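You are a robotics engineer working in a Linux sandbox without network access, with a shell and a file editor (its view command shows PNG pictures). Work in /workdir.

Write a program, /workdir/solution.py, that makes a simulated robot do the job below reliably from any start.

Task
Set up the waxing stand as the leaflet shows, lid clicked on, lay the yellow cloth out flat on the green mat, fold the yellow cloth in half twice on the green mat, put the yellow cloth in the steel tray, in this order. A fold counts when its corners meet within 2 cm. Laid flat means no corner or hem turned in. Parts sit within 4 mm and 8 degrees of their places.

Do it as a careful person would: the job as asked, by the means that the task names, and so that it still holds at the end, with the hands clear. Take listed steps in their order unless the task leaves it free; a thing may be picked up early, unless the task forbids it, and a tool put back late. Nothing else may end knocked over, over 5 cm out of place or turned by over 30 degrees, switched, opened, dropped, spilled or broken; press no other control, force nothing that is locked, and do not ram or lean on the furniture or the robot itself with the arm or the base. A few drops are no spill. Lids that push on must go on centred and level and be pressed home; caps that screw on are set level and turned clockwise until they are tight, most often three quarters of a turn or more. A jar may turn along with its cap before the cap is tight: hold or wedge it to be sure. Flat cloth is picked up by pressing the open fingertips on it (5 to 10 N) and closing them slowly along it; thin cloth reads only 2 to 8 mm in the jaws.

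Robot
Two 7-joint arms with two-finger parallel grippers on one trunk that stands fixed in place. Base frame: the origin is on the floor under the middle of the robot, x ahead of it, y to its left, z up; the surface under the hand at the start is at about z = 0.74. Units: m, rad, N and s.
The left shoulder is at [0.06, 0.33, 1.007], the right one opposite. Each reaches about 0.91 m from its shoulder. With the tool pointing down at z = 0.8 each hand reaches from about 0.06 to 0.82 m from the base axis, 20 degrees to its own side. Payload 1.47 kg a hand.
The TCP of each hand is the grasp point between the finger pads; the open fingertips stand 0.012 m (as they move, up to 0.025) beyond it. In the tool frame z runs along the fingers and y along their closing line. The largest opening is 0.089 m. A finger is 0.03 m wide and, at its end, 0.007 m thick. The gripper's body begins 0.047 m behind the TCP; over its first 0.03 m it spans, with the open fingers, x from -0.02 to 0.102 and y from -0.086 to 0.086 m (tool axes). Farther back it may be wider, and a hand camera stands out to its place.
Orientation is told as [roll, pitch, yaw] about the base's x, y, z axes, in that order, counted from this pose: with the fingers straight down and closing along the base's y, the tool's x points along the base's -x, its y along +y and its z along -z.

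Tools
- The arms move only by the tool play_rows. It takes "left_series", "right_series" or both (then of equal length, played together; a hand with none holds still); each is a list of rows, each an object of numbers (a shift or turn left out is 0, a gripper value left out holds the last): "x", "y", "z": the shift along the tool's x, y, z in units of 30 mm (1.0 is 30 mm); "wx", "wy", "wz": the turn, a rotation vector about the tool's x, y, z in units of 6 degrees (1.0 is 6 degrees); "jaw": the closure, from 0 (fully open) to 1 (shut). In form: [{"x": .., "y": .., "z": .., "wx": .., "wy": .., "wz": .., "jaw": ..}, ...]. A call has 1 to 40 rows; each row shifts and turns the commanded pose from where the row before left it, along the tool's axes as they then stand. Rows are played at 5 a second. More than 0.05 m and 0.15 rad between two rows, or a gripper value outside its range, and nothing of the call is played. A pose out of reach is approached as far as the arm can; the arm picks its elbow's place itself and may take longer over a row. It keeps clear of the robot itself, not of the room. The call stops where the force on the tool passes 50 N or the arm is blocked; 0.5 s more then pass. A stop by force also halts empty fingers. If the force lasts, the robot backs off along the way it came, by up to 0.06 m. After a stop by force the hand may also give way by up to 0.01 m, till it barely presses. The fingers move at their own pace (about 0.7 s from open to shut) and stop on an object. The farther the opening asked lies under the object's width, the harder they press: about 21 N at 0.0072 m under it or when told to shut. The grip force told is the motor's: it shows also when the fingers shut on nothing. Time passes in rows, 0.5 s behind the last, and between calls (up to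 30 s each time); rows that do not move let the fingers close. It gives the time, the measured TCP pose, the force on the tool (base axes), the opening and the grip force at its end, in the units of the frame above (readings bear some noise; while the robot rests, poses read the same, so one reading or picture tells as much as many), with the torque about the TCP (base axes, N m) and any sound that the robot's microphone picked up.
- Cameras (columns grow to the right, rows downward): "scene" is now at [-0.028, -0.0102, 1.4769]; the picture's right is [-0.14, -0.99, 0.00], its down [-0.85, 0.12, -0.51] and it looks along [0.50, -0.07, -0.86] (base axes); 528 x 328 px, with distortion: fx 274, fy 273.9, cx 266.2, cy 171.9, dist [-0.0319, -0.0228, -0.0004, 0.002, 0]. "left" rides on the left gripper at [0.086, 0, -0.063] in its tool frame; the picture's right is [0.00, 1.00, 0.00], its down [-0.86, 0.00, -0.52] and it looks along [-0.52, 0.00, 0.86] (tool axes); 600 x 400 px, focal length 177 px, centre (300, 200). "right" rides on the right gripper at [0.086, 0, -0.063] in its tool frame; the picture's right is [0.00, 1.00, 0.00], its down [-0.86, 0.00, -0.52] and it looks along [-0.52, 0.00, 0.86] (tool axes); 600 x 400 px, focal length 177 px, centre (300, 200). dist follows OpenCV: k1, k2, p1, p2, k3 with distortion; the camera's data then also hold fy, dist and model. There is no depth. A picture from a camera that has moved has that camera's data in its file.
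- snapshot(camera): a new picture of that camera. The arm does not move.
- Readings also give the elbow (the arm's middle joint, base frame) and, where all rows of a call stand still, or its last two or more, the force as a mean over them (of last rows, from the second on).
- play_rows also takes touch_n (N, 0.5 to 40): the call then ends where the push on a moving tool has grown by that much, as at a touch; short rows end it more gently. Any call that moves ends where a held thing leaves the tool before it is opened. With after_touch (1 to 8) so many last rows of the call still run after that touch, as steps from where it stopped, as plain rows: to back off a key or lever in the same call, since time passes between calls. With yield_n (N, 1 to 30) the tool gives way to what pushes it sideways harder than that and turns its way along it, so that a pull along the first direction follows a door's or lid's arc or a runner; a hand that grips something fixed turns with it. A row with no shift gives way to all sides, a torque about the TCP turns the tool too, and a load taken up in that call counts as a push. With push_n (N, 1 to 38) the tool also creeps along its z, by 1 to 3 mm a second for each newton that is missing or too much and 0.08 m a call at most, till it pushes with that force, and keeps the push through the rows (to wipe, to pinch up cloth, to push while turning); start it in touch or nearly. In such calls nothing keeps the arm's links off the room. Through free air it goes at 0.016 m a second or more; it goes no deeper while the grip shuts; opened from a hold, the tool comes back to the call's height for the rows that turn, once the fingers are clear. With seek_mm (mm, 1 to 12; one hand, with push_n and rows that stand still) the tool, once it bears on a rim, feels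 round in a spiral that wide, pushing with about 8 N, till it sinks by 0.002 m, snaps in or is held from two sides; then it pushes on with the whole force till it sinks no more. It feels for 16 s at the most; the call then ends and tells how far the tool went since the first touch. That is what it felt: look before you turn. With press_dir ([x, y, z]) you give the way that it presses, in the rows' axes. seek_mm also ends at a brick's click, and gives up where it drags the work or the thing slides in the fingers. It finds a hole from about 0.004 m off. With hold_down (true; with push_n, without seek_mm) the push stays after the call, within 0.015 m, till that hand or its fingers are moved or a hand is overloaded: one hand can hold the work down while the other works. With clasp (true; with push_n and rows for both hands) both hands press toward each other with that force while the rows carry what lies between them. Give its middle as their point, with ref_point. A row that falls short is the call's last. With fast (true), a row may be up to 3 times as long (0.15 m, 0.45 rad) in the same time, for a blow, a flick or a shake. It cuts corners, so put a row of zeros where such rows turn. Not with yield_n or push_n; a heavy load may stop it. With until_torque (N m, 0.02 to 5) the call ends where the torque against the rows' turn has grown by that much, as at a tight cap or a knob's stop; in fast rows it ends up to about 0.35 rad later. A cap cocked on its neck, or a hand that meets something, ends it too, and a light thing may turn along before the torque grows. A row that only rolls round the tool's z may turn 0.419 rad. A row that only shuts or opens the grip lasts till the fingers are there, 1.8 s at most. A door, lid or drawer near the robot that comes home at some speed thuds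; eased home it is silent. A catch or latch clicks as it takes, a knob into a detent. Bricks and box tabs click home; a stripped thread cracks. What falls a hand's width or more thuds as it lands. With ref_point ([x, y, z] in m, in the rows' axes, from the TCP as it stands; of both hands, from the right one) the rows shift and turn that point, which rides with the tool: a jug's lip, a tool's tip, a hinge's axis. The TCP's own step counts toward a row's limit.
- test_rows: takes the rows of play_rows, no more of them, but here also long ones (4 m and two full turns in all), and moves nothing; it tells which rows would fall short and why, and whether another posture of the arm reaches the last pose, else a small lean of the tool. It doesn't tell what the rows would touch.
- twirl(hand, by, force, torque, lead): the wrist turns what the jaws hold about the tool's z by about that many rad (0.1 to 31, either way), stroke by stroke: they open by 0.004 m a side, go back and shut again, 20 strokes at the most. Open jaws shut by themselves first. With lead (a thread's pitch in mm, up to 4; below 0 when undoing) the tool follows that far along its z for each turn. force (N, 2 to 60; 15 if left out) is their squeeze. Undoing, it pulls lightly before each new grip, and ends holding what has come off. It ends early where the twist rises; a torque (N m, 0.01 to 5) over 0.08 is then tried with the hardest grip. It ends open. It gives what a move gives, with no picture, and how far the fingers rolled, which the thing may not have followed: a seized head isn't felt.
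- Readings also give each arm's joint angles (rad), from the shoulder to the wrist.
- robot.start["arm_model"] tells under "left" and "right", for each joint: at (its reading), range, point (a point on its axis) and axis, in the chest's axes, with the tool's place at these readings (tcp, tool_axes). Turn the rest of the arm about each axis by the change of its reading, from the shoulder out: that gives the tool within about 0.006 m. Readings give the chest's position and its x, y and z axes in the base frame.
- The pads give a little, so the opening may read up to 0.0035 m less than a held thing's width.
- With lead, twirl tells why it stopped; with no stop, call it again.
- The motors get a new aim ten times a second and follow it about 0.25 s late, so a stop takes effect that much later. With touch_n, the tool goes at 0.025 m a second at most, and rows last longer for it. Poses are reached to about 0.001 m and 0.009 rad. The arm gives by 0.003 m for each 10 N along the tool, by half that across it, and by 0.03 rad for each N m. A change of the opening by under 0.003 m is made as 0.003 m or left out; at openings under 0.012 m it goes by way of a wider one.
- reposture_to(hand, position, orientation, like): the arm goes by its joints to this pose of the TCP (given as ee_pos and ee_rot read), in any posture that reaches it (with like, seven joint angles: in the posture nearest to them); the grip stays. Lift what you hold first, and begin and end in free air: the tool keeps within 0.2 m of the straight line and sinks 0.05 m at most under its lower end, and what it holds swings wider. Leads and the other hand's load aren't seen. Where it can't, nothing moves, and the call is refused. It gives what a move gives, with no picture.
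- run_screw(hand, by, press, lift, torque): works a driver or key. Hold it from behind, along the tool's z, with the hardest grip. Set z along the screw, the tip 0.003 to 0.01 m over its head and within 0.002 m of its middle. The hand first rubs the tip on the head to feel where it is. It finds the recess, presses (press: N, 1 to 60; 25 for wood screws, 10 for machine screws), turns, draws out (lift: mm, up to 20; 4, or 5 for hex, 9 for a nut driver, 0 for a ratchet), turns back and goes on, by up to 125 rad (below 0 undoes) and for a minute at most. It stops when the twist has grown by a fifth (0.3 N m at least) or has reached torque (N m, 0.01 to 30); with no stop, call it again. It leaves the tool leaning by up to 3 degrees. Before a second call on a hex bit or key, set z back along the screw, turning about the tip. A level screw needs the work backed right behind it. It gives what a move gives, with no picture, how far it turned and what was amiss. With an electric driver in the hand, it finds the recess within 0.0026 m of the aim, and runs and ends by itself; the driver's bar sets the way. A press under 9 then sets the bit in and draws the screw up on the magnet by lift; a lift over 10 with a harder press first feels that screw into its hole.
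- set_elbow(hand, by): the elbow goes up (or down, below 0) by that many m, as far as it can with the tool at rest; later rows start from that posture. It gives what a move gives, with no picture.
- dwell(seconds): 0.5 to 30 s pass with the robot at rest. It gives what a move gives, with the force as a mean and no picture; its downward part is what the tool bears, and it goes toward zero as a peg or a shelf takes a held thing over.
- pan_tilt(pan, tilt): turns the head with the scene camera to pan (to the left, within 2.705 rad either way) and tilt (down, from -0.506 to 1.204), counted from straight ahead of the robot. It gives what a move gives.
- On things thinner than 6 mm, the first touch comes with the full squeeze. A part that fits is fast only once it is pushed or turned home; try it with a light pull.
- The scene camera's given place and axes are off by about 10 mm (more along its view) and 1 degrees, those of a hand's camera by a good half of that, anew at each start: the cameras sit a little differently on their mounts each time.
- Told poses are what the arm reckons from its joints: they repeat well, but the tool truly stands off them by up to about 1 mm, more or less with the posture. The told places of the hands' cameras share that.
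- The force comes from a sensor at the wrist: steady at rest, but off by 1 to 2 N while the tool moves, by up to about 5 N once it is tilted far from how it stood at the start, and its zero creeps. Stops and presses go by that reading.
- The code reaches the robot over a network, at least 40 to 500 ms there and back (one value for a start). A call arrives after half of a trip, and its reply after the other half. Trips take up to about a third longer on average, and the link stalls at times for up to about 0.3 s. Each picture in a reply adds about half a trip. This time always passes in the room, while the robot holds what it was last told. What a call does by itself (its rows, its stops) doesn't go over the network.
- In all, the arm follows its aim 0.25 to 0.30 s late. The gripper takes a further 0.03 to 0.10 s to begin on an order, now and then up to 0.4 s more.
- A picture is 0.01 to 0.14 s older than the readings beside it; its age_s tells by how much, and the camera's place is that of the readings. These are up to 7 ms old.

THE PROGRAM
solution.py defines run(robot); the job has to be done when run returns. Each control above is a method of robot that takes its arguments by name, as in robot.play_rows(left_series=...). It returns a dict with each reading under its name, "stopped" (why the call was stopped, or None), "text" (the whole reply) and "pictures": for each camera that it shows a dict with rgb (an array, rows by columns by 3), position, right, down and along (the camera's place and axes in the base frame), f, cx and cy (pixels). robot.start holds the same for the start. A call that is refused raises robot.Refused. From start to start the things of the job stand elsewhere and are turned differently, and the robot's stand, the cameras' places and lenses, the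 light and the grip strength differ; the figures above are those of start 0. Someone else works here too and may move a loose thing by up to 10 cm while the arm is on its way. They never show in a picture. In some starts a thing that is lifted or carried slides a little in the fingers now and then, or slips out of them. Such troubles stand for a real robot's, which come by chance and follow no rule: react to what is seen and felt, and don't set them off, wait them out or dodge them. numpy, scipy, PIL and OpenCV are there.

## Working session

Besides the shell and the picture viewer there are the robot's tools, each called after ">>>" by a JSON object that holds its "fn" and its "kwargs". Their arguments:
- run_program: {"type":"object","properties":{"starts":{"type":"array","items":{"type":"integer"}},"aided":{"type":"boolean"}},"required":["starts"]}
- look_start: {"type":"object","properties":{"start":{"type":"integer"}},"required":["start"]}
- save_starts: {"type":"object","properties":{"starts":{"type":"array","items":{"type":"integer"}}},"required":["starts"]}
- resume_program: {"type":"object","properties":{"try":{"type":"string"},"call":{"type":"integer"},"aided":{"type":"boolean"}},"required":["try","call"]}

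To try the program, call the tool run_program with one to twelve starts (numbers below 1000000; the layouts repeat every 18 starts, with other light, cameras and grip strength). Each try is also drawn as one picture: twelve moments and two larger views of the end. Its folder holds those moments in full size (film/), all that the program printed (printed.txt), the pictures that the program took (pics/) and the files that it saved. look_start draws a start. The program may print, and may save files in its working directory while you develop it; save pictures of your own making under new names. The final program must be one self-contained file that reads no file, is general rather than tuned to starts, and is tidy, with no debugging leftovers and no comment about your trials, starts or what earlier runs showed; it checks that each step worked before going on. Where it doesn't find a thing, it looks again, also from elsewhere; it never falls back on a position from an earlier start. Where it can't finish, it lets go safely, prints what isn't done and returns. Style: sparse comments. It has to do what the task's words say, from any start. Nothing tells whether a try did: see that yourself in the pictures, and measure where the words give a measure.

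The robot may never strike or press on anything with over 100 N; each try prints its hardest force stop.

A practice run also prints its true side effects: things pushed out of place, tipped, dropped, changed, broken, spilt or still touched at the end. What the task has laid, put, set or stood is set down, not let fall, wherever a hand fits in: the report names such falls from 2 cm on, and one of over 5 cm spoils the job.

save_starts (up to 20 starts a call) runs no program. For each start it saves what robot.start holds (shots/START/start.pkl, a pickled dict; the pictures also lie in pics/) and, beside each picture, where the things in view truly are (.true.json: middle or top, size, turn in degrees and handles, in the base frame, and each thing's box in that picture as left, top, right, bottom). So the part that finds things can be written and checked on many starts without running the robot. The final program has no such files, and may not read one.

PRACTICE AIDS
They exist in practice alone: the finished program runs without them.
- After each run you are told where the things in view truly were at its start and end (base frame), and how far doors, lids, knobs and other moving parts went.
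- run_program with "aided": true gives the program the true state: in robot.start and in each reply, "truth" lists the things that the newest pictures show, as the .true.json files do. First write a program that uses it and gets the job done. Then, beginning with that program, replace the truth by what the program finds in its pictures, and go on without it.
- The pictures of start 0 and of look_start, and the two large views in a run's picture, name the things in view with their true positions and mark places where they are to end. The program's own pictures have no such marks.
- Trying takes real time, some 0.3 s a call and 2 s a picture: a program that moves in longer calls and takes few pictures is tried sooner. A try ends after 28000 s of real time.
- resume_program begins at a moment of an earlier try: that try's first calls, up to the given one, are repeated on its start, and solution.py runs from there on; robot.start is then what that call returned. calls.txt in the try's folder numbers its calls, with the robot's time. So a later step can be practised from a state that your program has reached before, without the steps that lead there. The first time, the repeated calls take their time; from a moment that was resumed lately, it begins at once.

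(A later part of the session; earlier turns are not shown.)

```bash
cd /workdir && sed -n 1,520p dev/cloth.py
```

```text
CLOTH = 0.314
LYING = MAT_TOP + 0.002
SHUT = fingertip(0)
FLAP = 0.032
YAWS = {h: side * np.pi / 2 for h, side in SIDE.items()}
CORNERS = np.array([[1, -1], [1, 1], [-1, 1], [-1, -1]])


def across(v):
    return np.array([-v[1], v[0]])


def swung(pose, lean):
    """The pose leaned further about the shut fingertips."""
    leaned = Pose(pose.p, pose.yaw, pose.lean + lean)
    return leaned.shifted(SHUT * (pose.R[:, 2] - leaned.R[:, 2]))


def hands_apart(poses, width=0.003):
    return clearance(poses['left'], width, hand_points(poses['right'], width))


class Silhouette:
    """The largest yellow patch around a point, as seen from above."""

    def __init__(self, views, centre, half, z=LYING, cell=0.001, least=0.35):
        plan = self.plan = Plan(centre - half, centre + half, cell)
        total = weights = 0
        for view in views:
            laid = plan.of(view, view.tone('yellow'), z)
            weight = np.isfinite(laid) / np.linalg.norm(level(plan.xy, z) - view.position, axis=-1) ** 8
            total, weights = total + weight * np.nan_to_num(laid), weights + weight
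        image = cv2.GaussianBlur((total / np.maximum(weights, 1e-9)).astype(np.float32), (0, 0), 1)
        labels, count = ndimage.label(ndimage.binary_opening(image > least, iterations=2))
        self.mask = ndimage.binary_fill_holes(labels == 1 + np.argmax(np.bincount(labels.ravel(), minlength=2)[1:]))
        self.share = self.mask.sum() * (cell / CLOTH) ** 2
        if self:
            self.mask |= ndimage.binary_dilation(self.mask, iterations=4, mask=image > least)
            edge = max(cv2.findContours(self.mask.astype(np.uint8), cv2.RETR_EXTERNAL, cv2.CHAIN_APPROX_NONE)[0], key=len)
            self.points, self.edge = plan.xy[self.mask], plan.xy[edge[:, 0, 1], edge[:, 0, 0]]
            self.centre = self.points.mean(0)
            self.whole = not (ndimage.binary_dilation(self.mask, iterations=2) & (weights == 0)).any()

    def __bool__(self):
        return bool(self.share > 0.03)

    def thickest(self):
        depth = ndimage.distance_transform_edt(self.mask)
        return self.plan.xy[np.unravel_index(depth.argmax(), depth.shape)]

    def tip(self, way, within=0.05):
        """The point that lies farthest that way, and the direction from it into the cloth."""
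        reach = self.edge @ unit(way)
        tip = self.edge[reach > reach.max() - 0.0015]
        tip = tip[np.linalg.norm(tip - tip[len(tip) // 2], axis=1) < 0.02].mean(0)
        return tip, unit(self.points[np.linalg.norm(self.points - tip, axis=1) < within].mean(0) - tip)

    def crossing(self, point, way, within=0.02):
        """Where the outline is met from the point, going that way."""
        beside = self.edge[np.abs((self.edge - point) @ across(way)) < within]
        reach = (beside - point) @ way
        return point + way * np.median(reach[reach > reach.max() - 0.03])

    def line(self, a, b, begin, end):
        """A straight fit to the outline beside that part of the way from a to b, as a point and a direction."""
        way = unit(b - a)
        along, off = (self.edge - a) @ way, (self.edge - a) @ across(way)
        use = (along > begin) & (along < end) & (np.abs(off) < 0.035)
        if use.sum() < 10:
            return a, way
        slope, offset = np.polyfit(along[use], off[use], 1)
        return a + offset * across(way), unit(way + slope * across(way))

    def corner(self, way, end=0.055):
        """Where the hems beside the tip would meet, and their directions from there, the clockwise one first."""
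        tip, inward = self.tip(way)
        (p, u), (q, v) = (self.line(tip, tip + turned(inward, turn), 0.012, end) for turn in (-np.pi / 4, np.pi / 4))
        meet = p + u * ((q - p) @ across(v)) / min(u @ across(v), -0.3)
        return meet if np.linalg.norm(meet - tip) < 0.02 else tip, np.array([u, v])

    def covers(self, points):
        index = np.rint((points - self.plan.xy[0, 0]) / self.plan.cell).astype(int)
        return self.mask[tuple(np.clip(index, 0, np.array(self.mask.shape) - 1).T)]

    def straight(self, corner, along, inward):
        """How far from the corner the outline keeps to that direction."""
        reach = np.arange(0.008, 0.15, 0.004)
        hem = corner + reach[:, None] * along
        return reach[np.argmin(np.r_[self.covers(hem + 0.004 * inward) & ~self.covers(hem - 0.004 * inward), False][:len(reach)] & (reach < reach[-1]))]

    def corners(self, yaw=0.0, begin=0.02, end=0.08):
        """The four tips, anticlockwise from the far right, and where the hems beside them would meet."""
        tips = np.array([self.tip(turned(way, yaw))[0] for way in CORNERS])
        meets = []
        for i, tip in enumerate(tips):
            (p, u), (q, v) = (self.line(tip, tips[(i + k) % 4], begin, end) for k in (1, -1))
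            meet = p + u * ((q - p) @ across(v)) / np.copysign(max(abs(u @ across(v)), 0.3), u @ across(v))
            meets.append(meet if np.linalg.norm(meet - tip) < 0.04 else tip)
        return tips, np.array(meets)


class Pinch:
    """The pads land on two points; the second stays where it is, unless they are to meet half way."""

    def __init__(self, outer, inner, yaw=None, centred=False, lean=0.0, step=0.0):
        self.way, self.width = unit(inner - outer), np.linalg.norm(inner - outer)
        self.middle, self.yaw, self.lean, self.step = (outer + inner) / 2, yaw, lean, step
        self.shift = 0 if centred else self.width / 2

    @staticmethod
    def around(point, way, width, yaw=None):
        return Pinch(point - width / 2 * way, point + width / 2 * way, yaw, centred=True)

    @staticmethod
    def inside(point, inward, begin, end, yaw=None, centred=False, lean=0.0, step=0.0):
        return Pinch(point + begin * inward, point + end * inward, yaw, centred, lean, step)


class Cloth:
    """Handles the cloth with both hands."""

    def __init__(self, site):
        self.site, self.body = site, site.body
        self.tray, self.whereabouts, self.landed, self.pinched, self.slack = None, None, {}, {}, 0.0
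        self.end = 1 if site.mat[0] < 0.46 else -1
        self.centre = site.mat[:2] + [np.interp(site.mat[0], (0.42, 0.58), (0.015, -0.015)), -0.008]

    def spot(self, ahead, aside, z):
        return at(self.centre + [ahead, aside], z)

    def aside(self, hand):
        side = SIDE[hand]
        y = side * max(0.42, side * self.centre[1] + 0.42)
        self.site.travel(hand, Pose([0.36, y, 1.05], side * 1.6), floor=0.92)

    def look_at(self, hand, point, yaw):
        view = self.site.look_from(hand, at(point, MAT_TOP + 0.24), yaw, jaw=1, behind=0.05)
        return Silhouette([view], np.asarray(point[:2]), 0.2)

    def survey(self):
        """Both hands look at their halves of the mat."""
        mat = self.site.mat
        for hand in HANDS:
            self.site.unwind(hand)
        self.bring({h: Pose(at(mat[:2] + [0.05 - 0.1 * mat[0], side * 0.16], 0.945), side * np.pi / 2, (0, -side * 0.18))
                    for h, side in SIDE.items()}, jaw=1)
        seen = Silhouette([self.site.look(h) for h in HANDS], mat[:2], 0.25)
        if seen:
            self.whereabouts = seen.centre
            tips, meets = seen.corners()
            log('survey', round(seen.share, 3), seen.whole, 'blunt', (np.linalg.norm(tips - meets, axis=1) * 1000).round(), 'sides', (np.linalg.norm(tips - np.roll(tips, -1, 0), axis=1) * 1000).round()); cloth_truth(); show(seen, *tips, *meets)
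        return seen

    def bring(self, poses, jaw=None, floor=0.81):
        """Takes empty hands to their poses; together if the way is clear."""
        site, body = self.site, self.body
        if len(poses) == 2:
            routes = {h: [drawn_in(h, p.raised(max(p.p[2], floor))) for p in (body.aim[h], goal)] + [goal] for h, goal in poses.items()}
            tracks, cloud = body.steps(routes, 0.05), site.cloud()
            if all(hands_apart(dict(zip(tracks, pair)), 0.06) > 0.015 and
                   all(site.room(p, 0.06, cloud) > 0.008 and stretch(h, p) > 0.135 for h, p in zip(tracks, pair))
                   for pair in zip(*tracks.values())) and body.follow(routes, jaw=jaw, rest=2):
                return [site.tuck(h) for h in poses]
        for hand in sorted(poses, key=lambda h: -site.room(poses[h], OPENING, site.other_hand(h))):
            if not site.travel(hand, poses[hand], floor, jaw.get(hand) if isinstance(jaw, dict) else jaw):
                site.travel(hand, poses[hand], floor + 0.05)

    @staticmethod
    def touching(hand, point, yaw, width, z, least=0.0):
        """The pose that has the fingertips' lowest edge at the point, leaning across the jaws if the reach needs it."""
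        way = heading(yaw) * np.sign(np.cos(yaw - azimuth(hand, point)))
        if stretch(hand, Pose(at(point, z + SHUT), yaw)) < 0.17:
            way = -way
        for lean in np.arange(least, 0.7, 0.02):
            pose = Pose(at(point, z), yaw, lean * way)
            low = fingertip(width) * pose.R[:, 2] - 0.015 * at(way * np.cos(lean) * min(0.7, 8 * lean), np.sin(lean))
            pose = pose.shifted(-low)
            if 0.17 < stretch(hand, pose) and stretch(hand, pose.shifted(0.04 * UP)) < ARM_SPAN:
                break
        return pose

    def pinch_pose(self, hand, pinch, z, cloud):
        options = []
        for turn in (-np.pi / 2, np.pi / 2):
            yaw = own_yaw(hand, pinch.middle, bearing(pinch.way) + turn)
            pose = self.touching(hand, pinch.middle, yaw, pinch.width, z, pinch.lean)
            pose = swung(pose, pinch.step / (pinch.width + 0.007) * pinch.way)
            wish = self.body.aim[hand].yaw if pinch.yaw is None else pinch.yaw
            cost = strain(hand, pose) + abs(yaw - wish) * (0.2 if pinch.yaw is None else 2)
            options.append((cost + 500 * max(0, 0.01 - self.site.room(pose, pinch.width, cloud)), turn, pose))
        return min(options)[2]

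    def press(self, poses, jaws, push):
        """Sets the fingertips down on the cloth."""
        body = self.body
        self.bring({h: p.shifted(0.04 * UP) for h, p in poses.items()}, {h: jaws[h] for h in poses})
        if any(np.linalg.norm(body.aim[h].p[:2] - p.p[:2]) > 0.02 for h, p in poses.items()):
            raise Mishap('the hand does not get to the cloth')
        body.follow({h: [p] for h, p in poses.items()}, step=0.02, rest=1)
        self.bear(jaws, push)

    def bear(self, jaws, push):
        for _ in range(3):
            self.slide({h: self.body.aim[h] for h in jaws}, {h: [jaw] * 5 for h, jaw in jaws.items()}, push)
            if all(self.body.force(h)[2] > push / 2 for h in jaws):
                break

    def slide(self, goals, jaws, push):
        """Moves the hands along the table and their jaws through the given closures, pressing all the while."""
        body, series = self.body, {}
        for hand, goal in goals.items():
            rows = body.rows_through([body.aim[hand].toward(goal, t) for t in np.linspace(0, 1, len(jaws[hand]) + 1)])
            series[hand + '_series'] = [dict(row, jaw=float(j)) for row, j in zip(rows + [{}] * 2, np.pad(jaws[hand], (0, 2), 'edge'))]
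        way = {'press_dir': [float(v) for v in -body.aim[hand].R[2]]} if len(goals) == 1 else {}
        body.call('play_rows', **series, push_n=push, **way)
        body.aim.update({h: body.pose(h) for h in goals})

    def drag(self, shifts, jaws, push):
        self.slide({h: self.body.aim[h].shifted(at(shift, 0)) for h, shift in shifts.items()}, jaws, push)

    def imbalance(self, hand):
        """Where the load lies between the pads, from -1 to 1 along the tool's y."""
        body, R = self.body, self.body.aim[hand].R
        force, torque = body.force(hand) @ R, np.array(body.state[hand + '_torque']) @ R
        return float(np.clip((torque[0] + SHUT * force[1]) / min(force[2], -1) / (body.width(hand) / 2 + 0.0035), -1, 1))

    def level_pads(self, jaws, push):
        """Rocks the hands till both pads bear: one that only hovers doesn't take the cloth along."""
        aim = self.body.aim
        for gain in (0.022, 0.018, 0.018, 0.015, 0.015):
            off = {h: self.imbalance(h) for h in jaws}
            log('  imbalance', np.array(list(off.values())).round(2), [self.body.force(h)[2] for h in jaws])
            if max(map(abs, off.values())) < 0.25:
                break
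            self.slide({h: swung(aim[h], gain * o * abs(o) ** 0.5 * aim[h].R[:2, 1]) for h, o in off.items()},
                       {h: [j] * 2 for h, j in jaws.items()}, push)

    def rise(self, hands, by=0.04, **options):
        self.body.follow({h: [drawn_in(h, self.body.aim[h].shifted(by * UP))] for h in hands}, step=0.02, **options)

    def land(self, pinches, push, top=LYING):
        """Sets the open pads down; tells whether there is room for both hands."""
        poses, cloud = {}, self.site.cloud()
        for hand, pinch in pinches.items():
            other = [self.site.other_hand(hand)] * (len(pinches) == 1) + [hand_points(p, pinch.width) for p in poses.values()]
            poses[hand] = self.pinch_pose(hand, pinch, top + 0.004, np.concatenate([cloud] + other))
        if len(poses) == 2 and hands_apart(poses, pinch.width) < 0.008:
            log('too close')
            return False
        self.press(poses, {h: jaw_for(p.width) for h, p in pinches.items()}, push)
        return True

    def pinch(self, pinches, push=9, top=LYING, **options):
        """Pinches up the cloth and lifts it a little; tells whether each of the hands has it."""
        return self.land(pinches, push, top) and self.gather(pinches, push, **options)

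    def close(self, pinches, push):
        jaws = {h: jaw_for(p.width) for h, p in pinches.items()}
        if not any(p.step for p in pinches.values()):
            self.level_pads(jaws, push)
        self.landed.update({h: self.body.aim[h] for h in pinches})
        self.drag({h: p.shift * p.way for h, p in pinches.items()}, {h: np.linspace(j, 1, 9)[1:] for h, j in jaws.items()}, push)
        for hand in [h for h in pinches if self.body.width(h) > 0.012]:
            self.site.tuck(hand)
            self.drag({hand: np.zeros(2)}, {hand: np.linspace(jaw_for(self.body.width(hand)), 1, 7)[1:]}, push)
        self.pinched.update({h: self.body.aim[h] for h in pinches})
        log('pinched', [(self.body.aim[h].p, self.body.aim[h].lean.round(2), self.body.width(h)) for h in pinches])
        for _ in range(2):
            self.rise(pinches, 0.012, jaw=1, rest=2)
            if all(self.body.width(h) < 0.004 for h in pinches):
                break
        log('lifted', [self.body.width(h) for h in pinches]); cloth_truth()

    def close_again(self, pinches, push):
        """Lets the pinched ridge stand and gathers more cloth into it."""
        body, jaws = self.body, {h: jaw_for(p.width) for h, p in pinches.items()}
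        goals = {h: self.landed[h].shifted(0.004 * UP) for h in pinches}
        body.follow({h: [body.aim[h]] * 2 + [p.raised(body.aim[h].p[2]), p] for h, p in goals.items()}, jaw=jaws, step=0.01)
        self.bear(jaws, push)
        self.close(pinches, push)

    def fingertips(self, hand):
        pose = self.pinched[hand]
        return (pose.p + SHUT * pose.R[:, 2])[:2]

    def gather(self, pinches, push, firm=0.0014):
        """Closes the pads along the cloth; a hand that has too little of it gathers more at the same place."""
        self.close(pinches, push)
        for wider in (0.003, 0.006):
            weak = {h: Pinch.around(p.middle, p.way, p.width + wider) for h, p in pinches.items() if self.body.width(h) < firm}
            if weak:
                self.close_again(weak, push)
            firm = min(firm, 0.0014)
        return self.holding(*pinches)

    def holding(self, *hands):
        return all(self.body.width(h) > 0.001 for h in hands)

    def carry(self, routes, step=0.03, **options):
        body = self.body
        for leg in zip(*routes.values()):
            for _ in range(3):
                arrived = body.follow({h: [p] for h, p in zip(routes, leg)}, step=step, **options)
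                if not self.holding(*routes):
                    raise Mishap('the cloth slipped out of the fingers')
                for hand in routes:
                    self.site.tuck(hand)
                if arrived:
                    break

    @staticmethod
    def held(hand, point, yaw):
        return reaching(hand, point, yaw, most=1.2)

    def let_go(self, *hands, away=(0, 0)):
        self.body.grip(hands, [jaw_for(0.06)] * 3)
        self.body.follow({h: [drawn_in(h, self.body.aim[h].shifted(at(away, z))) for z in (0.03, 0.09)] for h in hands}, step=0.02)

    def find(self):
        """Looks for the cloth with the head; gives a point on it."""
        site = self.site
        site.park(*HANDS)
        for pan, tilt in ((-0.35, 0.95), (0, 1.0), (-0.7, 0.9), (0.4, 0.9)):
            self.body.call('pan_tilt', pan=pan, tilt=tilt)
            seen = Silhouette([site.look('scene')], site.mat[:2] + [0, -0.1], 0.55, TABLE + 0.025, 0.004, 0.5)
            if seen.share > 0.06:
                return seen.thickest()
        raise Trouble('the yellow cloth is not to be seen')

    def view_heap(self, z=TABLE + 0.015):
        """Finds the cloth, and the tray too if the cloth lies at it."""
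        site, point = self.site, self.find() if self.whereabouts is None else self.whereabouts
        for attempt in range(4):
            view = site.look_from('right', at(point, 1.08 + 0.03 * attempt), jaw=1, behind=0.06)
            if self.tray is None or self.over_rim(point)[0] < 0.03:
                self.tray = next(iter(TRAY.search([view], point - 0.12, point + 0.12)), self.tray)
            seen = Silhouette([view], point, 0.27, z, least=0.45)
            if seen and seen.whole and self.tray is not None:
                break
            point = seen.centre if seen else self.find()
        if not seen or self.tray is None:
            raise Trouble(f'the {"steel tray" if seen else "yellow cloth"} is not to be seen')
        self.whereabouts = seen.centre
        return seen

    def over_rim(self, point):
        """How far the point lies outside the tray's rim, and the way along the rim there."""
        local = turned(point - self.tray[:2], -self.tray[2])
        return np.abs(local).max() - 0.109, heading(self.tray[2] + np.pi / 2 * (abs(local[0]) > abs(local[1])))

    def take_tip(self, favoured=(0, 0)):
        """Takes the cloth with the right hand by the tip that sticks out most; gives the way from there into it."""
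        def merit(tip):
            reach = np.linalg.norm(tip - SHOULDER['right'][:2])
            return np.linalg.norm(tip - middle) + tip @ favoured - 3 * max(0, reach - 0.74, 0.3 - reach)

        for attempt in range(5):
            seen = self.view_heap()
            middle = self.tray[:2] if self.over_rim(seen.centre)[0] < 0 else seen.centre
            tip, inward = max((seen.tip(heading(a), 0.06) for a in np.arange(0, 6.2, np.pi / 12)), key=lambda t: merit(t[0]))
            place = tip + (0.038 + 0.01 * attempt) * inward
            outside, along = self.over_rim(place)
            if abs(outside) > 0.04:
                place, along = place + 0.005 * inward, turned(inward, np.pi / 4)
            log('heap', self.tray, tip, inward, place, outside, seen.whole); show(seen, tip, place)
            yaw = -1.45 * np.pi - wrap(np.pi / 2 - bearing(inward))
            if self.pinch({'right': Pinch.around(place, along, 0.044, yaw)}, top=TABLE + 0.03, firm=0.0018):
                return inward
            self.let_go('right')
        raise Trouble('the cloth could not be picked up')

    def trail(self, yaw):
        """Lets the cloth hang from the right hand and draws it out over the mat to the right; gives where its tail will be."""
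        here, ahead = self.body.aim['right'], np.interp(self.centre[0], (0.4, 0.65), (0.04, -0.1))
        start, end = self.spot(ahead, 0.13, 1.19), self.spot(ahead, -0.35, 0.84)
        over = at((here.p + start) / 2 if here.p[1] > self.centre[1] - 0.2 or here.p[2] > 0.82 else here.p, start[2])
        yaw = np.clip(wrap(yaw + np.pi) - np.pi, azimuth('right', start) - 5.9, azimuth('right', end) - 0.25)
        log('trail', round(here.yaw, 2), round(yaw, 2))
        self.carry({'right': [self.held('right', over, here.yaw), self.held('right', start, yaw)]}, step=0.04)
        self.body.call('dwell', seconds=4)
        self.carry({'right': [self.held('right', p, yaw) for p in np.linspace(start - 0.06 * UP, end, 4)]}, step=0.04)
        log('trailed'); cloth_truth()
        self.whereabouts = end[:2] + [0, 0.18]
        return end[:2] + [0.02, 0.31]

    def corner_pinch(self, hand, seen, way, end, flap, turn=0.0, least=0.0):
        """A pinch on the side hem by a corner, its ridge along the hem between the hands; None unless the corner lies open."""
        if not seen:
            return None
        corner, hems = seen.corner(way)
        along, inward = hems[::SIDE[hand] * end]
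        lengths = seen.straight(corner, along, inward), seen.straight(corner, inward, along)
        clean = abs(along @ inward) < (0.22 if least else 0.35) and lengths[0] > 1.5 * least and lengths[1] > least
        log('tip', corner, along, inward, clean, [round(1000 * v) for v in lengths]); show(seen, corner)
        point = corner + flap * along + 0.013 * inward
        if clean and np.linalg.norm(point - SHOULDER[hand][:2]) < 0.77:
            return Pinch.around(point, along, 0.039, YAWS[hand] + turn)
        return None

    def pair(self, ahead, z, gap, yaws):
        return {h: [self.held(h, self.spot(ahead, side * gap / 2, z), yaws[h])] for h, side in SIDE.items()}

    def tension(self):
        return (self.body.force('right') - self.body.force('left'))[1] / 2

    def hang(self, ahead, depth, apart, yaws):
        """Lifts the cloth till it hangs taut between the hands; gives their height and distance."""
        body, top = self.body, MAT_TOP + SHUT + depth + 0.015
        here = {h: body.aim[h] for h in HANDS}
        gap = np.clip(np.linalg.norm(here['left'].p - here['right'].p) - 0.015, 0.265, apart)
        there = self.pair(ahead, top, gap, yaws)
        for turn in (0.5, 1, 0):
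            half = {h: self.held(h, (here[h].p + there[h][0].p) / 2 + 0.03 * UP, here[h].toward(there[h][0], turn).yaw) for h in HANDS}
            room = min(hands_apart(dict(zip(HANDS, pair))) for pair in zip(*body.steps({h: [half[h]] + there[h] for h in HANDS}, 0.05).values()))
            if room > 0.004:
                break
        else:
            raise Mishap('the hands are in the way of each other')
        self.carry({h: [half[h]] + there[h] for h in HANDS}, rest=2)
        slack, trace = self.tension(), []
        while gap < apart - 0.001:
            gap = min(apart, gap + 0.009)
            self.carry(self.pair(ahead, top, gap, yaws), rest=2)
            trace.append(round(self.tension() - slack, 1))
            if self.tension() > slack + 1.2:
                gap -= 0.005
                break
        log('hanging', round(gap, 3), 'room', round(room, 3), round(slack, 1), trace); cloth_truth()
        return top, gap

    def lay(self, begin, end, depth, apart, yaws, roll=0.0):
        begin, end = np.clip([begin, end], 0.23 - self.centre[0], [0.88, 0.9] - self.centre[0])
        top, gap = self.hang(begin, depth, apart, yaws)
        if roll:
            rolled = self.pair(begin + 0.12 * roll, top, gap, yaws)
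            self.carry({h: [drawn_in(h, swung(p, [roll, 0]))] for h, (p,) in rolled.items()}, rest=4); cloth_truth('rolled')
            self.carry(self.pair(begin, top, gap, yaws))
        for share in (0, 0.5, 1):
            self.carry(self.pair(begin + share * (end - begin), top - 0.025 + share * (0.85 - top), gap, yaws))
        log('laid'); cloth_truth()
        return gap

    def open_up(self, regrip):
        """From any state to lying roughly open: one corner trails, the next two hang from the diagonal."""
        end, turn = self.end, self.end * np.pi / 4
        self.aside('left')
        inward = self.take_tip()
        if regrip:
            self.trail(self.body.aim['right'].yaw)
            self.let_go('right', away=(0, -0.04))
            inward = self.take_tip((0, 1))
        face_up = self.body.aim['right'].yaw + np.pi / 2 - bearing(inward)
        for twist, last in ((1.3, False), (0.9, False), (1.6, True)):
            seen = self.look_at('left', self.trail(face_up + twist), np.pi / 2)
            pinch = self.corner_pinch('left', seen, [0, 1], end, 0.047, turn, 0.05)
            if seen and last and not pinch:
                tip, inward = seen.tip([0, 1])
                pinch = Pinch.around(tip + 0.04 * inward, turned(inward, -turn), 0.04, np.pi / 2 + turn)
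            if pinch and self.pinch({'left': pinch}):
                break
            self.aside('left')
        else:
            return False
        yaws = {'left': np.pi / 2 + turn, 'right': self.body.aim['right'].yaw}
        self.lay(0.19 * end, -0.11 * end, 0.26, 0.36, yaws, 0.8 * (end < 0))
        self.let_go('right', away=(-0.01 * end, -0.07))
        seen = self.look_at('right', self.spot(0.07 * end, -0.02, 0), turn - np.pi / 2); cloth_truth('kite')
        pinch = self.corner_pinch('right', seen, [end, -0.3], end, 0.047, turn, 0.04)
        return bool(pinch) and self.pinch({'right': pinch}) and self.lay_back()

    def lay_back(self):
        """Lays the hanging cloth down so that its free hem, which comes out clean, lies ready to be taken."""
        end = self.end
        gap = self.lay(0.21 * end, -0.09 * end, CLOTH - 0.04, CLOTH - 0.03, YAWS)
        self.carry(self.pair(-0.14 if end > 0 else min(0.18, 0.82 - self.centre[0]), 0.785, gap, YAWS))
        self.let_go(*HANDS, away=(-0.01 * end, 0))
        return True

    def take_hem(self, seen, end, flap=FLAP):
        pinches = {h: self.corner_pinch(h, seen, [end, side], end, flap) for h, side in SIDE.items()}
        return (all(pinches.values()) and seen.share > 0.6 and
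                abs(np.linalg.norm(pinches['left'].middle - pinches['right'].middle) - CLOTH + 0.026) < 0.03 and self.pinch(pinches))

    def turn_round(self, seen):
        return self.take_hem(seen, -self.end) and self.lay_back()

    def spread(self, seen, kind=0):
        """Lays the cloth down from the corners of a clean hem, the flap beyond the pinches pointing outward."""
        flap, path = [(0.032, ((0.036, 0.028, 0), (0, 0.001, 0))),
                      (0.047, ((0.052, 0.043, 0), (0, 0.001, 0))),
                      (0.032, ((0.026, 0.03, 0.9), (0.012, 0.014, 0.9), (0, 0, 0))),
                      (0.047, ((0.04, 0.034, 0.6), (0.008, 0.008, 0.6), (0, 0, 0)))][kind]
        if not self.take_hem(seen, self.end, flap):
            return False
        outward = np.array([self.end, 0])
        stop = self.end * (CLOTH / 2 - flap - 0.055 - path[0][0])
        gap = self.lay(-0.22 * self.end, stop + (path[0][0] - 0.045) * self.end, CLOTH - flap - 0.004, CLOTH - 0.014, YAWS)
        low = {h: self.touching(h, self.spot(stop, side * gap / 2, 0)[:2], YAWS[h], 0, LYING + 0.003) for h, side in SIDE.items()}
        self.carry({h: [drawn_in(h, swung(p, lean * outward).shifted(at(on * outward, z))) for on, z, lean in path] for h, p in low.items()}, step=0.01)
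        refresh('left'); cloth_truth('landed')
        self.unpinch(outward, 0.04)
        self.rise(HANDS)
        return True

    def tug(self, seen, end, goal, push=7):
        """Drags the cloth by the two corners of a hem, under shut fingertips, till that hem lies so far from the mat's middle."""
        meets = seen.corners()[1][[1, 0] if end > 0 else [2, 3]]
        left = unit(meets[0] - meets[1])
        outward, bent = -end * across(left), CLOTH + 0.004 - np.linalg.norm(meets[0] - meets[1])
        aside = meets.mean(0)[1] + np.clip(self.centre[1] - meets.mean(0)[1], -0.012, 0.012)
        poses, shifts, jaws = {}, {}, {h: [1] * 3 for h in HANDS}
        for (hand, side), corner in zip(SIDE.items(), meets):
            point = seen.crossing(corner - side * 0.02 * left, outward, 0.008) - 0.009 * outward
            there = np.array([min(self.centre[0] + end * (goal - 0.009), 0.86), aside + side * (CLOTH / 2 - 0.018)])
            leaned = [self.touching(hand, p, YAWS[hand], 0, LYING + 0.004).shifted(at(point - p, 0)) for p in (point, there)]
            poses[hand], shifts[hand] = max(leaned, key=lambda p: np.linalg.norm(p.lean)), there - point
        log('tug', end, 'bent', round(1000 * bent), [(s * 1000).round() for s in shifts.values()])
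        self.press(poses, {h: 1 for h in HANDS}, push)
```

```bash
cd /workdir && sed -n 520,808p dev/cloth.py
```

```text
        self.press(poses, {h: 1 for h in HANDS}, push)
        apart = {h: side * np.clip(bent / 2, 0.002, 0.012) * left for h, side in SIDE.items()}
        self.drag(apart, jaws, push)
        rows = int(np.linalg.norm(shifts['left']) / 0.008) + 2
        self.drag({h: shifts[h] - apart[h] for h in HANDS}, {h: [1] * rows for h in HANDS}, push)
        log('  tugged', [self.body.force(h) for h in HANDS])
        self.rise(HANDS)
        return True

    def unpinch(self, outward=np.zeros(2), width=0.068, push=7):
        """Opens the pads along the cloth, so that they draw the ridges flat; only the outward ones move, if there are such."""
        self.bear({h: 1 for h in HANDS}, push)
        for begin, opening in ((0, 0.02), (0.02, width)):
            jaws = np.linspace(jaw_for(max(begin, 0.012)), jaw_for(opening), 8 if begin else 5)
            self.drag({h: outward * (opening - begin) / 2 for h in HANDS}, {h: jaws for h in HANDS}, push)
            if not begin:
                self.level_pads({h: jaws[-1] for h in HANDS}, push)
        return jaws[-1]

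    def iron(self, points, outward, by, apart=0.0, push=8, width=0.044):
        """Draws out the ridge behind the hem at these points, between the pads of each hand; two hands also pull apart."""
        if not self.land({h: Pinch.inside(p, -outward, 0.008, 0.008 + width, YAWS[h]) for h, p in points.items()}, push):
            return False
        self.level_pads({h: jaw_for(width) for h in points}, push)
        jaws = np.pad(np.linspace(jaw_for(width), jaw_for(width + by), 7)[1:], (0, 3), 'edge')
        self.drag({h: outward * by / 2 + [0, SIDE[h] * apart] for h in points}, {h: jaws for h in points}, push)
        self.rise(points)
        return True

    def shortfall(self, seen, first):
        """Three points on the hem after that corner, by how much the cloth is too short there, and the way outward."""
        a, b = seen.corners()[1][[first, (first + 1) % 4]]
        outward = -across(unit(b - a))
        points = [seen.crossing(p, outward, 0.01) for p in np.linspace(a + 0.06 * (b - a), b + 0.06 * (a - b), 3)]
        return points, np.array([CLOTH - (p - seen.crossing(p, -outward, 0.01)) @ outward for p in points]), outward

    def smooth(self, seen):
        """Draws out the hem that was held, at its corners and in its middle, till the cloth has its full length."""
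        tried = np.zeros(2)
        while seen.share > 0.88 and tried.sum() < 4:
            points, short, outward = self.shortfall(seen, 1 - self.end)
            bent = CLOTH - self.outline(seen)[0][1 - self.end]
            lacks = np.array([max(short[0], short[2], bent + 0.002), short[1]])
            due = lacks - 0.006 * tried + [0.01 * (tried.sum() == 0), 0]
            log('short', (short * 1000).round(), 'bent', round(bent * 1000), due.argmax())
            if due.max() < 0.005 or lacks.max() < 0.005 or short.max() > 0.045:
                break
            by = np.clip(lacks[due.argmax()] + 0.012, 0.02, 0.04)
            if due.argmax():
                hand = min(HANDS, key=lambda h: abs(np.linalg.norm(points[1] - SHOULDER[h][:2]) - 0.48))
                self.aside(HANDS[hand == 'left'])
                self.iron({hand: points[1]}, outward, by)
            else:
                self.iron(dict(zip(HANDS, points[::-2 * self.end])), outward, by, np.clip(bent / 2 + 0.004, 0.003, 0.012))
            tried[due.argmax()] += 1
            seen = self.survey(); stage('iron')
        return seen

    def hem_lengths(self, hand, way, outward):
        """How long the hem is from the pinch on, that way and the other way."""
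        view, point, lengths = self.site.look(hand), self.fingertips(hand), []
        for sign in (1, -1):
            seen = Silhouette([view], point + sign * 0.115 * way - 0.02 * outward, 0.08)
            lengths.append(np.linalg.norm(seen.tip(outward + sign * way)[0] - point) if seen else np.nan)
        log('  lengths', hand, (np.array(lengths) * 1000).round()); cloth_truth()
        return lengths

    def parted_evenly(self, way):
        """Whether the pinches have the cloth by its middle; if not, they are undone."""
        outward = unit(self.fingertips('left') - self.fingertips('right'))
        lengths = [self.hem_lengths(h, way, side * outward) for h, side in SIDE.items()]
        if not any(abs(a - b) > 0.017 + self.slack or a + b < 0.262 - self.slack for a, b in lengths):
            return True
        self.body.follow({h: [self.pinched[h].shifted(0.003 * UP)] for h in HANDS}, step=0.01)
        self.unpinch()
        self.rise(HANDS)
        return False

    def fold(self, way, end):
        """Lifts the cloth by the line between the hands and lays both halves down together, going that way."""
        body, top = self.body, CLOTH / 2 + 0.011
        shift = end - np.mean([self.fingertips(h) for h in HANDS], 0)
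        for xy, z, rest in (((0, 0), top, 0), (shift - 0.19 * way, top, 3), (shift - 0.16 * way, top - 0.035, 0), (shift, 0.005, 0)):
            self.carry({h: [self.leaning(h, p.shifted(at(xy, z)))] for h, p in self.pinched.items()}, step=0.02, rest=rest)
            if rest: refresh('right'); cloth_truth('hang')
        body.grip(HANDS, [jaw_for(0.02)])
        if not body.follow({h: [self.leaning(h, body.aim[h].shifted(at(0.04 * way, z))) for z in (0, 0.05)] for h in HANDS}, step=0.012):
            self.rise(HANDS)

    @staticmethod
    def leaning(hand, pose):
        way = pose.R[:2, 0] * np.sign(pose.R[:2, 0] @ heading(azimuth(hand, pose.p)))
        for lean in np.arange(0, 0.6, 0.02):
            if stretch(hand, swung(pose, lean * way)) < ARM_SPAN:
                break
        return swung(pose, lean * way)

    def fold_once(self, seen, width=0.038):
        """Takes the side hems by their middles; what the cloth lacks in length is mostly in the hem that was held."""
        meets, middles = seen.corners()[1], {}
        for hand, (far, near) in (('left', meets[[1, 2]]), ('right', meets[[0, 3]])):
            middles[hand] = (far + near) / 2 + 0.3 * self.end * (CLOTH * unit(far - near) - (far - near))
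        left = unit(middles['left'] - middles['right'])
        ahead = -across(left)
        pinches = {h: Pinch.around(seen.crossing(middles[h], side * left) - side * 0.012 * left, ahead, width, side * np.pi / 2)
                   for h, side in SIDE.items()}
        if not (self.pinch(pinches) and self.parted_evenly(ahead)):
            return False
        self.fold(ahead, self.centre + [np.interp(self.centre[0], (0.42, 0.55), (0.12, 0.02)), 0])
        return True

    @staticmethod
    def on_edge(hand, point, inward, lean, width, z=LYING):
        """The pose that has the fingertips' outer edge over the point; with a lean, that edge is the lowest."""
        middle = at(point + 0.015 * np.cos(lean) * inward, z + 0.015 * abs(np.sin(lean)))
        pose = Pose(middle, own_yaw(hand, point, bearing(inward)), lean * inward)
        return pose.shifted(-fingertip(width) * pose.R[:, 2])

    def fold_again(self, seen, width=0.035, back=0.01):
        """Pads take only the layer they bear on: they push the upper hem back and then rock onto the lower one."""
        body, jaws = self.body, {h: jaw_for(width) for h in HANDS}
        meets = seen.corners(begin=0.015, end=0.07)[1]
        hem, fold = (meets[2] + meets[3]) / 2, (meets[0] + meets[1]) / 2
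        left = unit(meets[1] + meets[2] - meets[0] - meets[3])
        ahead = -across(left)
        hem, fold = seen.crossing(hem, -ahead), seen.crossing(fold, ahead)
        near, far = HANDS if fold[1] < 0 and fold[0] > 0.6 or fold[1] < -0.15 else HANDS[::-1]
        poses = {near: self.on_edge(near, hem - 0.003 * ahead, ahead, -0.05, width, LYING + 0.004)}
        for lean in np.arange(0.1, -0.5, -0.02):
            poses[far] = self.on_edge(far, fold + np.interp(lean, (-0.1, 0.1), (0.015, -0.004)) * ahead, -ahead, lean, width, LYING + 0.005)
            if stretch(far, poses[far].shifted(0.04 * UP)) < ARM_SPAN:
                break
        log('fold 2', hem, fold, near, lean, hands_apart(poses, width))
        for hand in (near, far):
            self.press({hand: poses[hand]}, {hand: jaws[hand]}, 6)
            self.level_pads({hand: jaws[hand]}, 6)
            for by, leans in ((back, (-0.05, -0.05)), (0, (-0.05, 0.15)), (0, (0.15, 0.4))) * (hand == near):
                a, b = (self.on_edge(near, hem + k * by * ahead, ahead, lean, width) for k, lean in enumerate(leans))
                here = body.aim[near]
                self.slide({near: Pose(here.p + b.p - a.p, here.yaw, here.lean + b.lean - a.lean)}, {near: [jaws[near]] * 5}, 6)
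        refresh(near); stage('rocked')
        self.bear(jaws, 6)
        pinches = {h: Pinch.around(p, left, width) for h, p in ((near, hem), (far, fold))}
        if not (self.gather(pinches, 7) and self.parted_evenly(left)):
            return False
        self.fold(-left, (hem + fold) / 2 - 0.06 * left)
        return True

    def find_tray(self):
        site, near = self.site, self.tray[:2]
        for height, within in ((1.06, 0.13), (1.14, 0.25)):
            view = site.look_from('right', at(near, height), jaw=1, behind=0.06)
            for self.tray in TRAY.search([view], near - within, near + within):
                log('tray', self.tray, TRAY.last, [(t['centre'], t['yaw']) for t in true('steel tray')])
                return
        raise Trouble('the steel tray is not to be seen')

    def take_fold(self, seen, deep):
        """Takes the folded cloth across the middle of its last fold; gives the way from there into it."""
        meets = seen.corners(begin=0.015, end=0.07)[1]
        fold, hem = (meets[0] + meets[3]) / 2, (meets[1] + meets[2]) / 2
        inward = unit(hem - fold)
        fold = seen.crossing(fold, -inward)
        log('stow', fold, hem)
        if not self.pinch({'right': Pinch.inside(fold, inward, -0.012, deep, -np.pi, step=0.004)}, push=7, top=LYING + 0.004, firm=0):
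            raise Mishap('the folded cloth is not in the fingers')
        return inward

    def draw(self, end, way, yaw, path):
        """Draws the cloth by its fold up to that point and sets it down."""
        for back, z in path + [(0, 0.012)]:
            self.carry({'right': [self.held('right', at(end - back * way, MAT_TOP + SHUT + z), yaw)]}, step=0.015)
        self.body.grip(['right'], [jaw_for(0.02)])
        self.body.go('right', drawn_in('right', self.body.aim['right'].shifted(at(0.005 * way, 0.06))), step=0.012)
        return True

    def settle(self, seen):
        """A short pull on the fold lets the layers slide into line."""
        way = -self.take_fold(seen, 0.031)
        return self.draw(self.fingertips('right') + 0.08 * way, way, self.body.aim['right'].yaw, [(0.065, 0.045), (0.015, 0.035)])

    def stow(self, seen, deep):
        """Draws the folded cloth over the rim into the tray."""
        inward = self.take_fold(seen, deep)
        turn = wrap(self.tray[2] - bearing(inward), np.pi / 2)
        way, self.whereabouts = -turned(inward, turn), self.tray[:2]
        return self.draw(self.tray[:2] + (CLOTH / 4 - 0.018) * way, way, self.body.aim['right'].yaw + turn,
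                         [(0.2, 0.05), (0.14, 0.055), (0.02, 0.045)])

    def put_down(self):
        """Lays whatever the hands still hold onto the mat."""
        body = self.body
        hands = [h for h in HANDS if self.holding(h) and body.width(h) < 0.015]
        if all(body.aim[h].p[2] < 0.82 for h in hands):
            return self.let_go(*HANDS)
        for hand in HANDS:
            if hand not in hands:
                self.aside(hand)
        if hands:
            middle = np.mean([body.aim[h].p for h in hands], 0)
            body.follow({h: [self.held(h, body.aim[h].p - middle + self.spot(0.05, 0, z), body.aim[h].yaw) for z in (max(middle[2], 0.9), 0.8)]
                         for h in hands}, step=0.03)
            self.let_go(*hands)

    @staticmethod
    def outline(seen, **options):
        """The sides' lengths, from the far one anticlockwise, and how blunt each tip is."""
        tips, meets = seen.corners(**options)
        return np.linalg.norm(meets - np.roll(meets, -1, 0), axis=1), np.linalg.norm(tips - meets, axis=1)

    def on_mat(self, seen):
        return np.abs(turned(seen.edge - self.site.mat[:2], -self.site.mat[2])).max() < MAT_SIDE / 2 + 0.01

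    def is_flat(self, seen):
        if seen.share < 0.955 - 3 * self.slack:
            return False
        short, blunt = [self.shortfall(seen, first)[1] for first in (0, 1)], self.outline(seen)[1]
        log('flat?', round(seen.share, 3), (blunt * 1000).round(), (np.array(short) * 1000).round(), self.on_mat(seen))
        return blunt.max() < 0.0105 + self.slack / 2 and np.max(short) < 0.013 + self.slack and self.on_mat(seen)

    def is_folded(self, seen, times, spare=0.0):
        """Layers that miss each other make the outline larger, by half of what they miss by."""
        if not seen:
            return False
        over = self.outline(seen, begin=0.015, end=0.07)[0] - [CLOTH / times, CLOTH / 2] * 2
        log('STAGE over', (over * 1000).round(), round(seen.share, 3))
        return -0.015 < over.min() and over.max() < (0.014, 0.012)[times - 1] + self.slack + spare and seen.share < (0.532, 0.27)[times - 1] + 2 * (self.slack + spare)

    def attempt(self, step, *args):
        if self.body.state['clock'] > LIMIT[0]: raise Trouble('time')
        try:
            if step(*args):
                return True
            log('STAGE missed', step.__name__)
        except Mishap as e:
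            log('STAGE slipped', step.__name__, e)
        self.put_down()
        return False

    def lay_out(self, seen):
        """Opens the cloth up till it lies flat."""
        if seen and self.is_flat(seen):
            return seen
        for count in range(8):
            if not (seen and (count % 3 or not count and seen.share > 0.8) and self.attempt(self.turn_round, seen)):
                self.attempt(self.open_up, bool(seen) and seen.share < 0.7 and count % 2 == 0)
            seen = self.survey(); stage('rough')
            spread = self.attempt(self.spread, seen)
            seen = self.survey(); stage('spread')
            if spread:
                seen = self.smooth(seen)
            if self.is_flat(seen):
                return seen
            self.slack += 0.0005
        raise Trouble('the cloth could not be laid out flat')

    def fold_twice(self, seen):
        """Gives the outline that is left, and whether it is that of the cloth folded twice."""
        for times, step in ((1, self.fold_once), (2, self.fold_again), (2, self.settle)):
            done = self.attempt(step, seen)
            seen = self.survey(); stage('fold%d' % times)
            if not (done and self.is_folded(seen, times, 0.012 * (step == self.fold_again))):
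                return seen, False
        return seen, True

    def put_away(self, seen):
        """Gives the outline that is left, and whether it is that of the folded cloth in the tray."""
        self.aside('left')
        for deep in (0.031, 0.035, 0.039):
            self.find_tray()
            self.attempt(self.stow, seen, deep)
            seen = self.view_heap(LYING + 0.002); stage('tray')
            log('STAGE rim', round(1000 * max(self.over_rim(p)[0] for p in seen.edge[::10])))
            if max(self.over_rim(p)[0] for p in seen.edge[::10]) < 0:
                return seen, self.is_folded(seen, 2)
            if not self.is_folded(seen, 2):
                break
        return seen, False

    def finish(self):
        seen = None
        for _ in range(5):
            seen, done = self.fold_twice(self.lay_out(seen))
            if done:
                seen, done = self.put_away(seen)
            if done:
                return
            self.slack += 0.001
        raise Trouble('the corners of the folded cloth do not meet')
```

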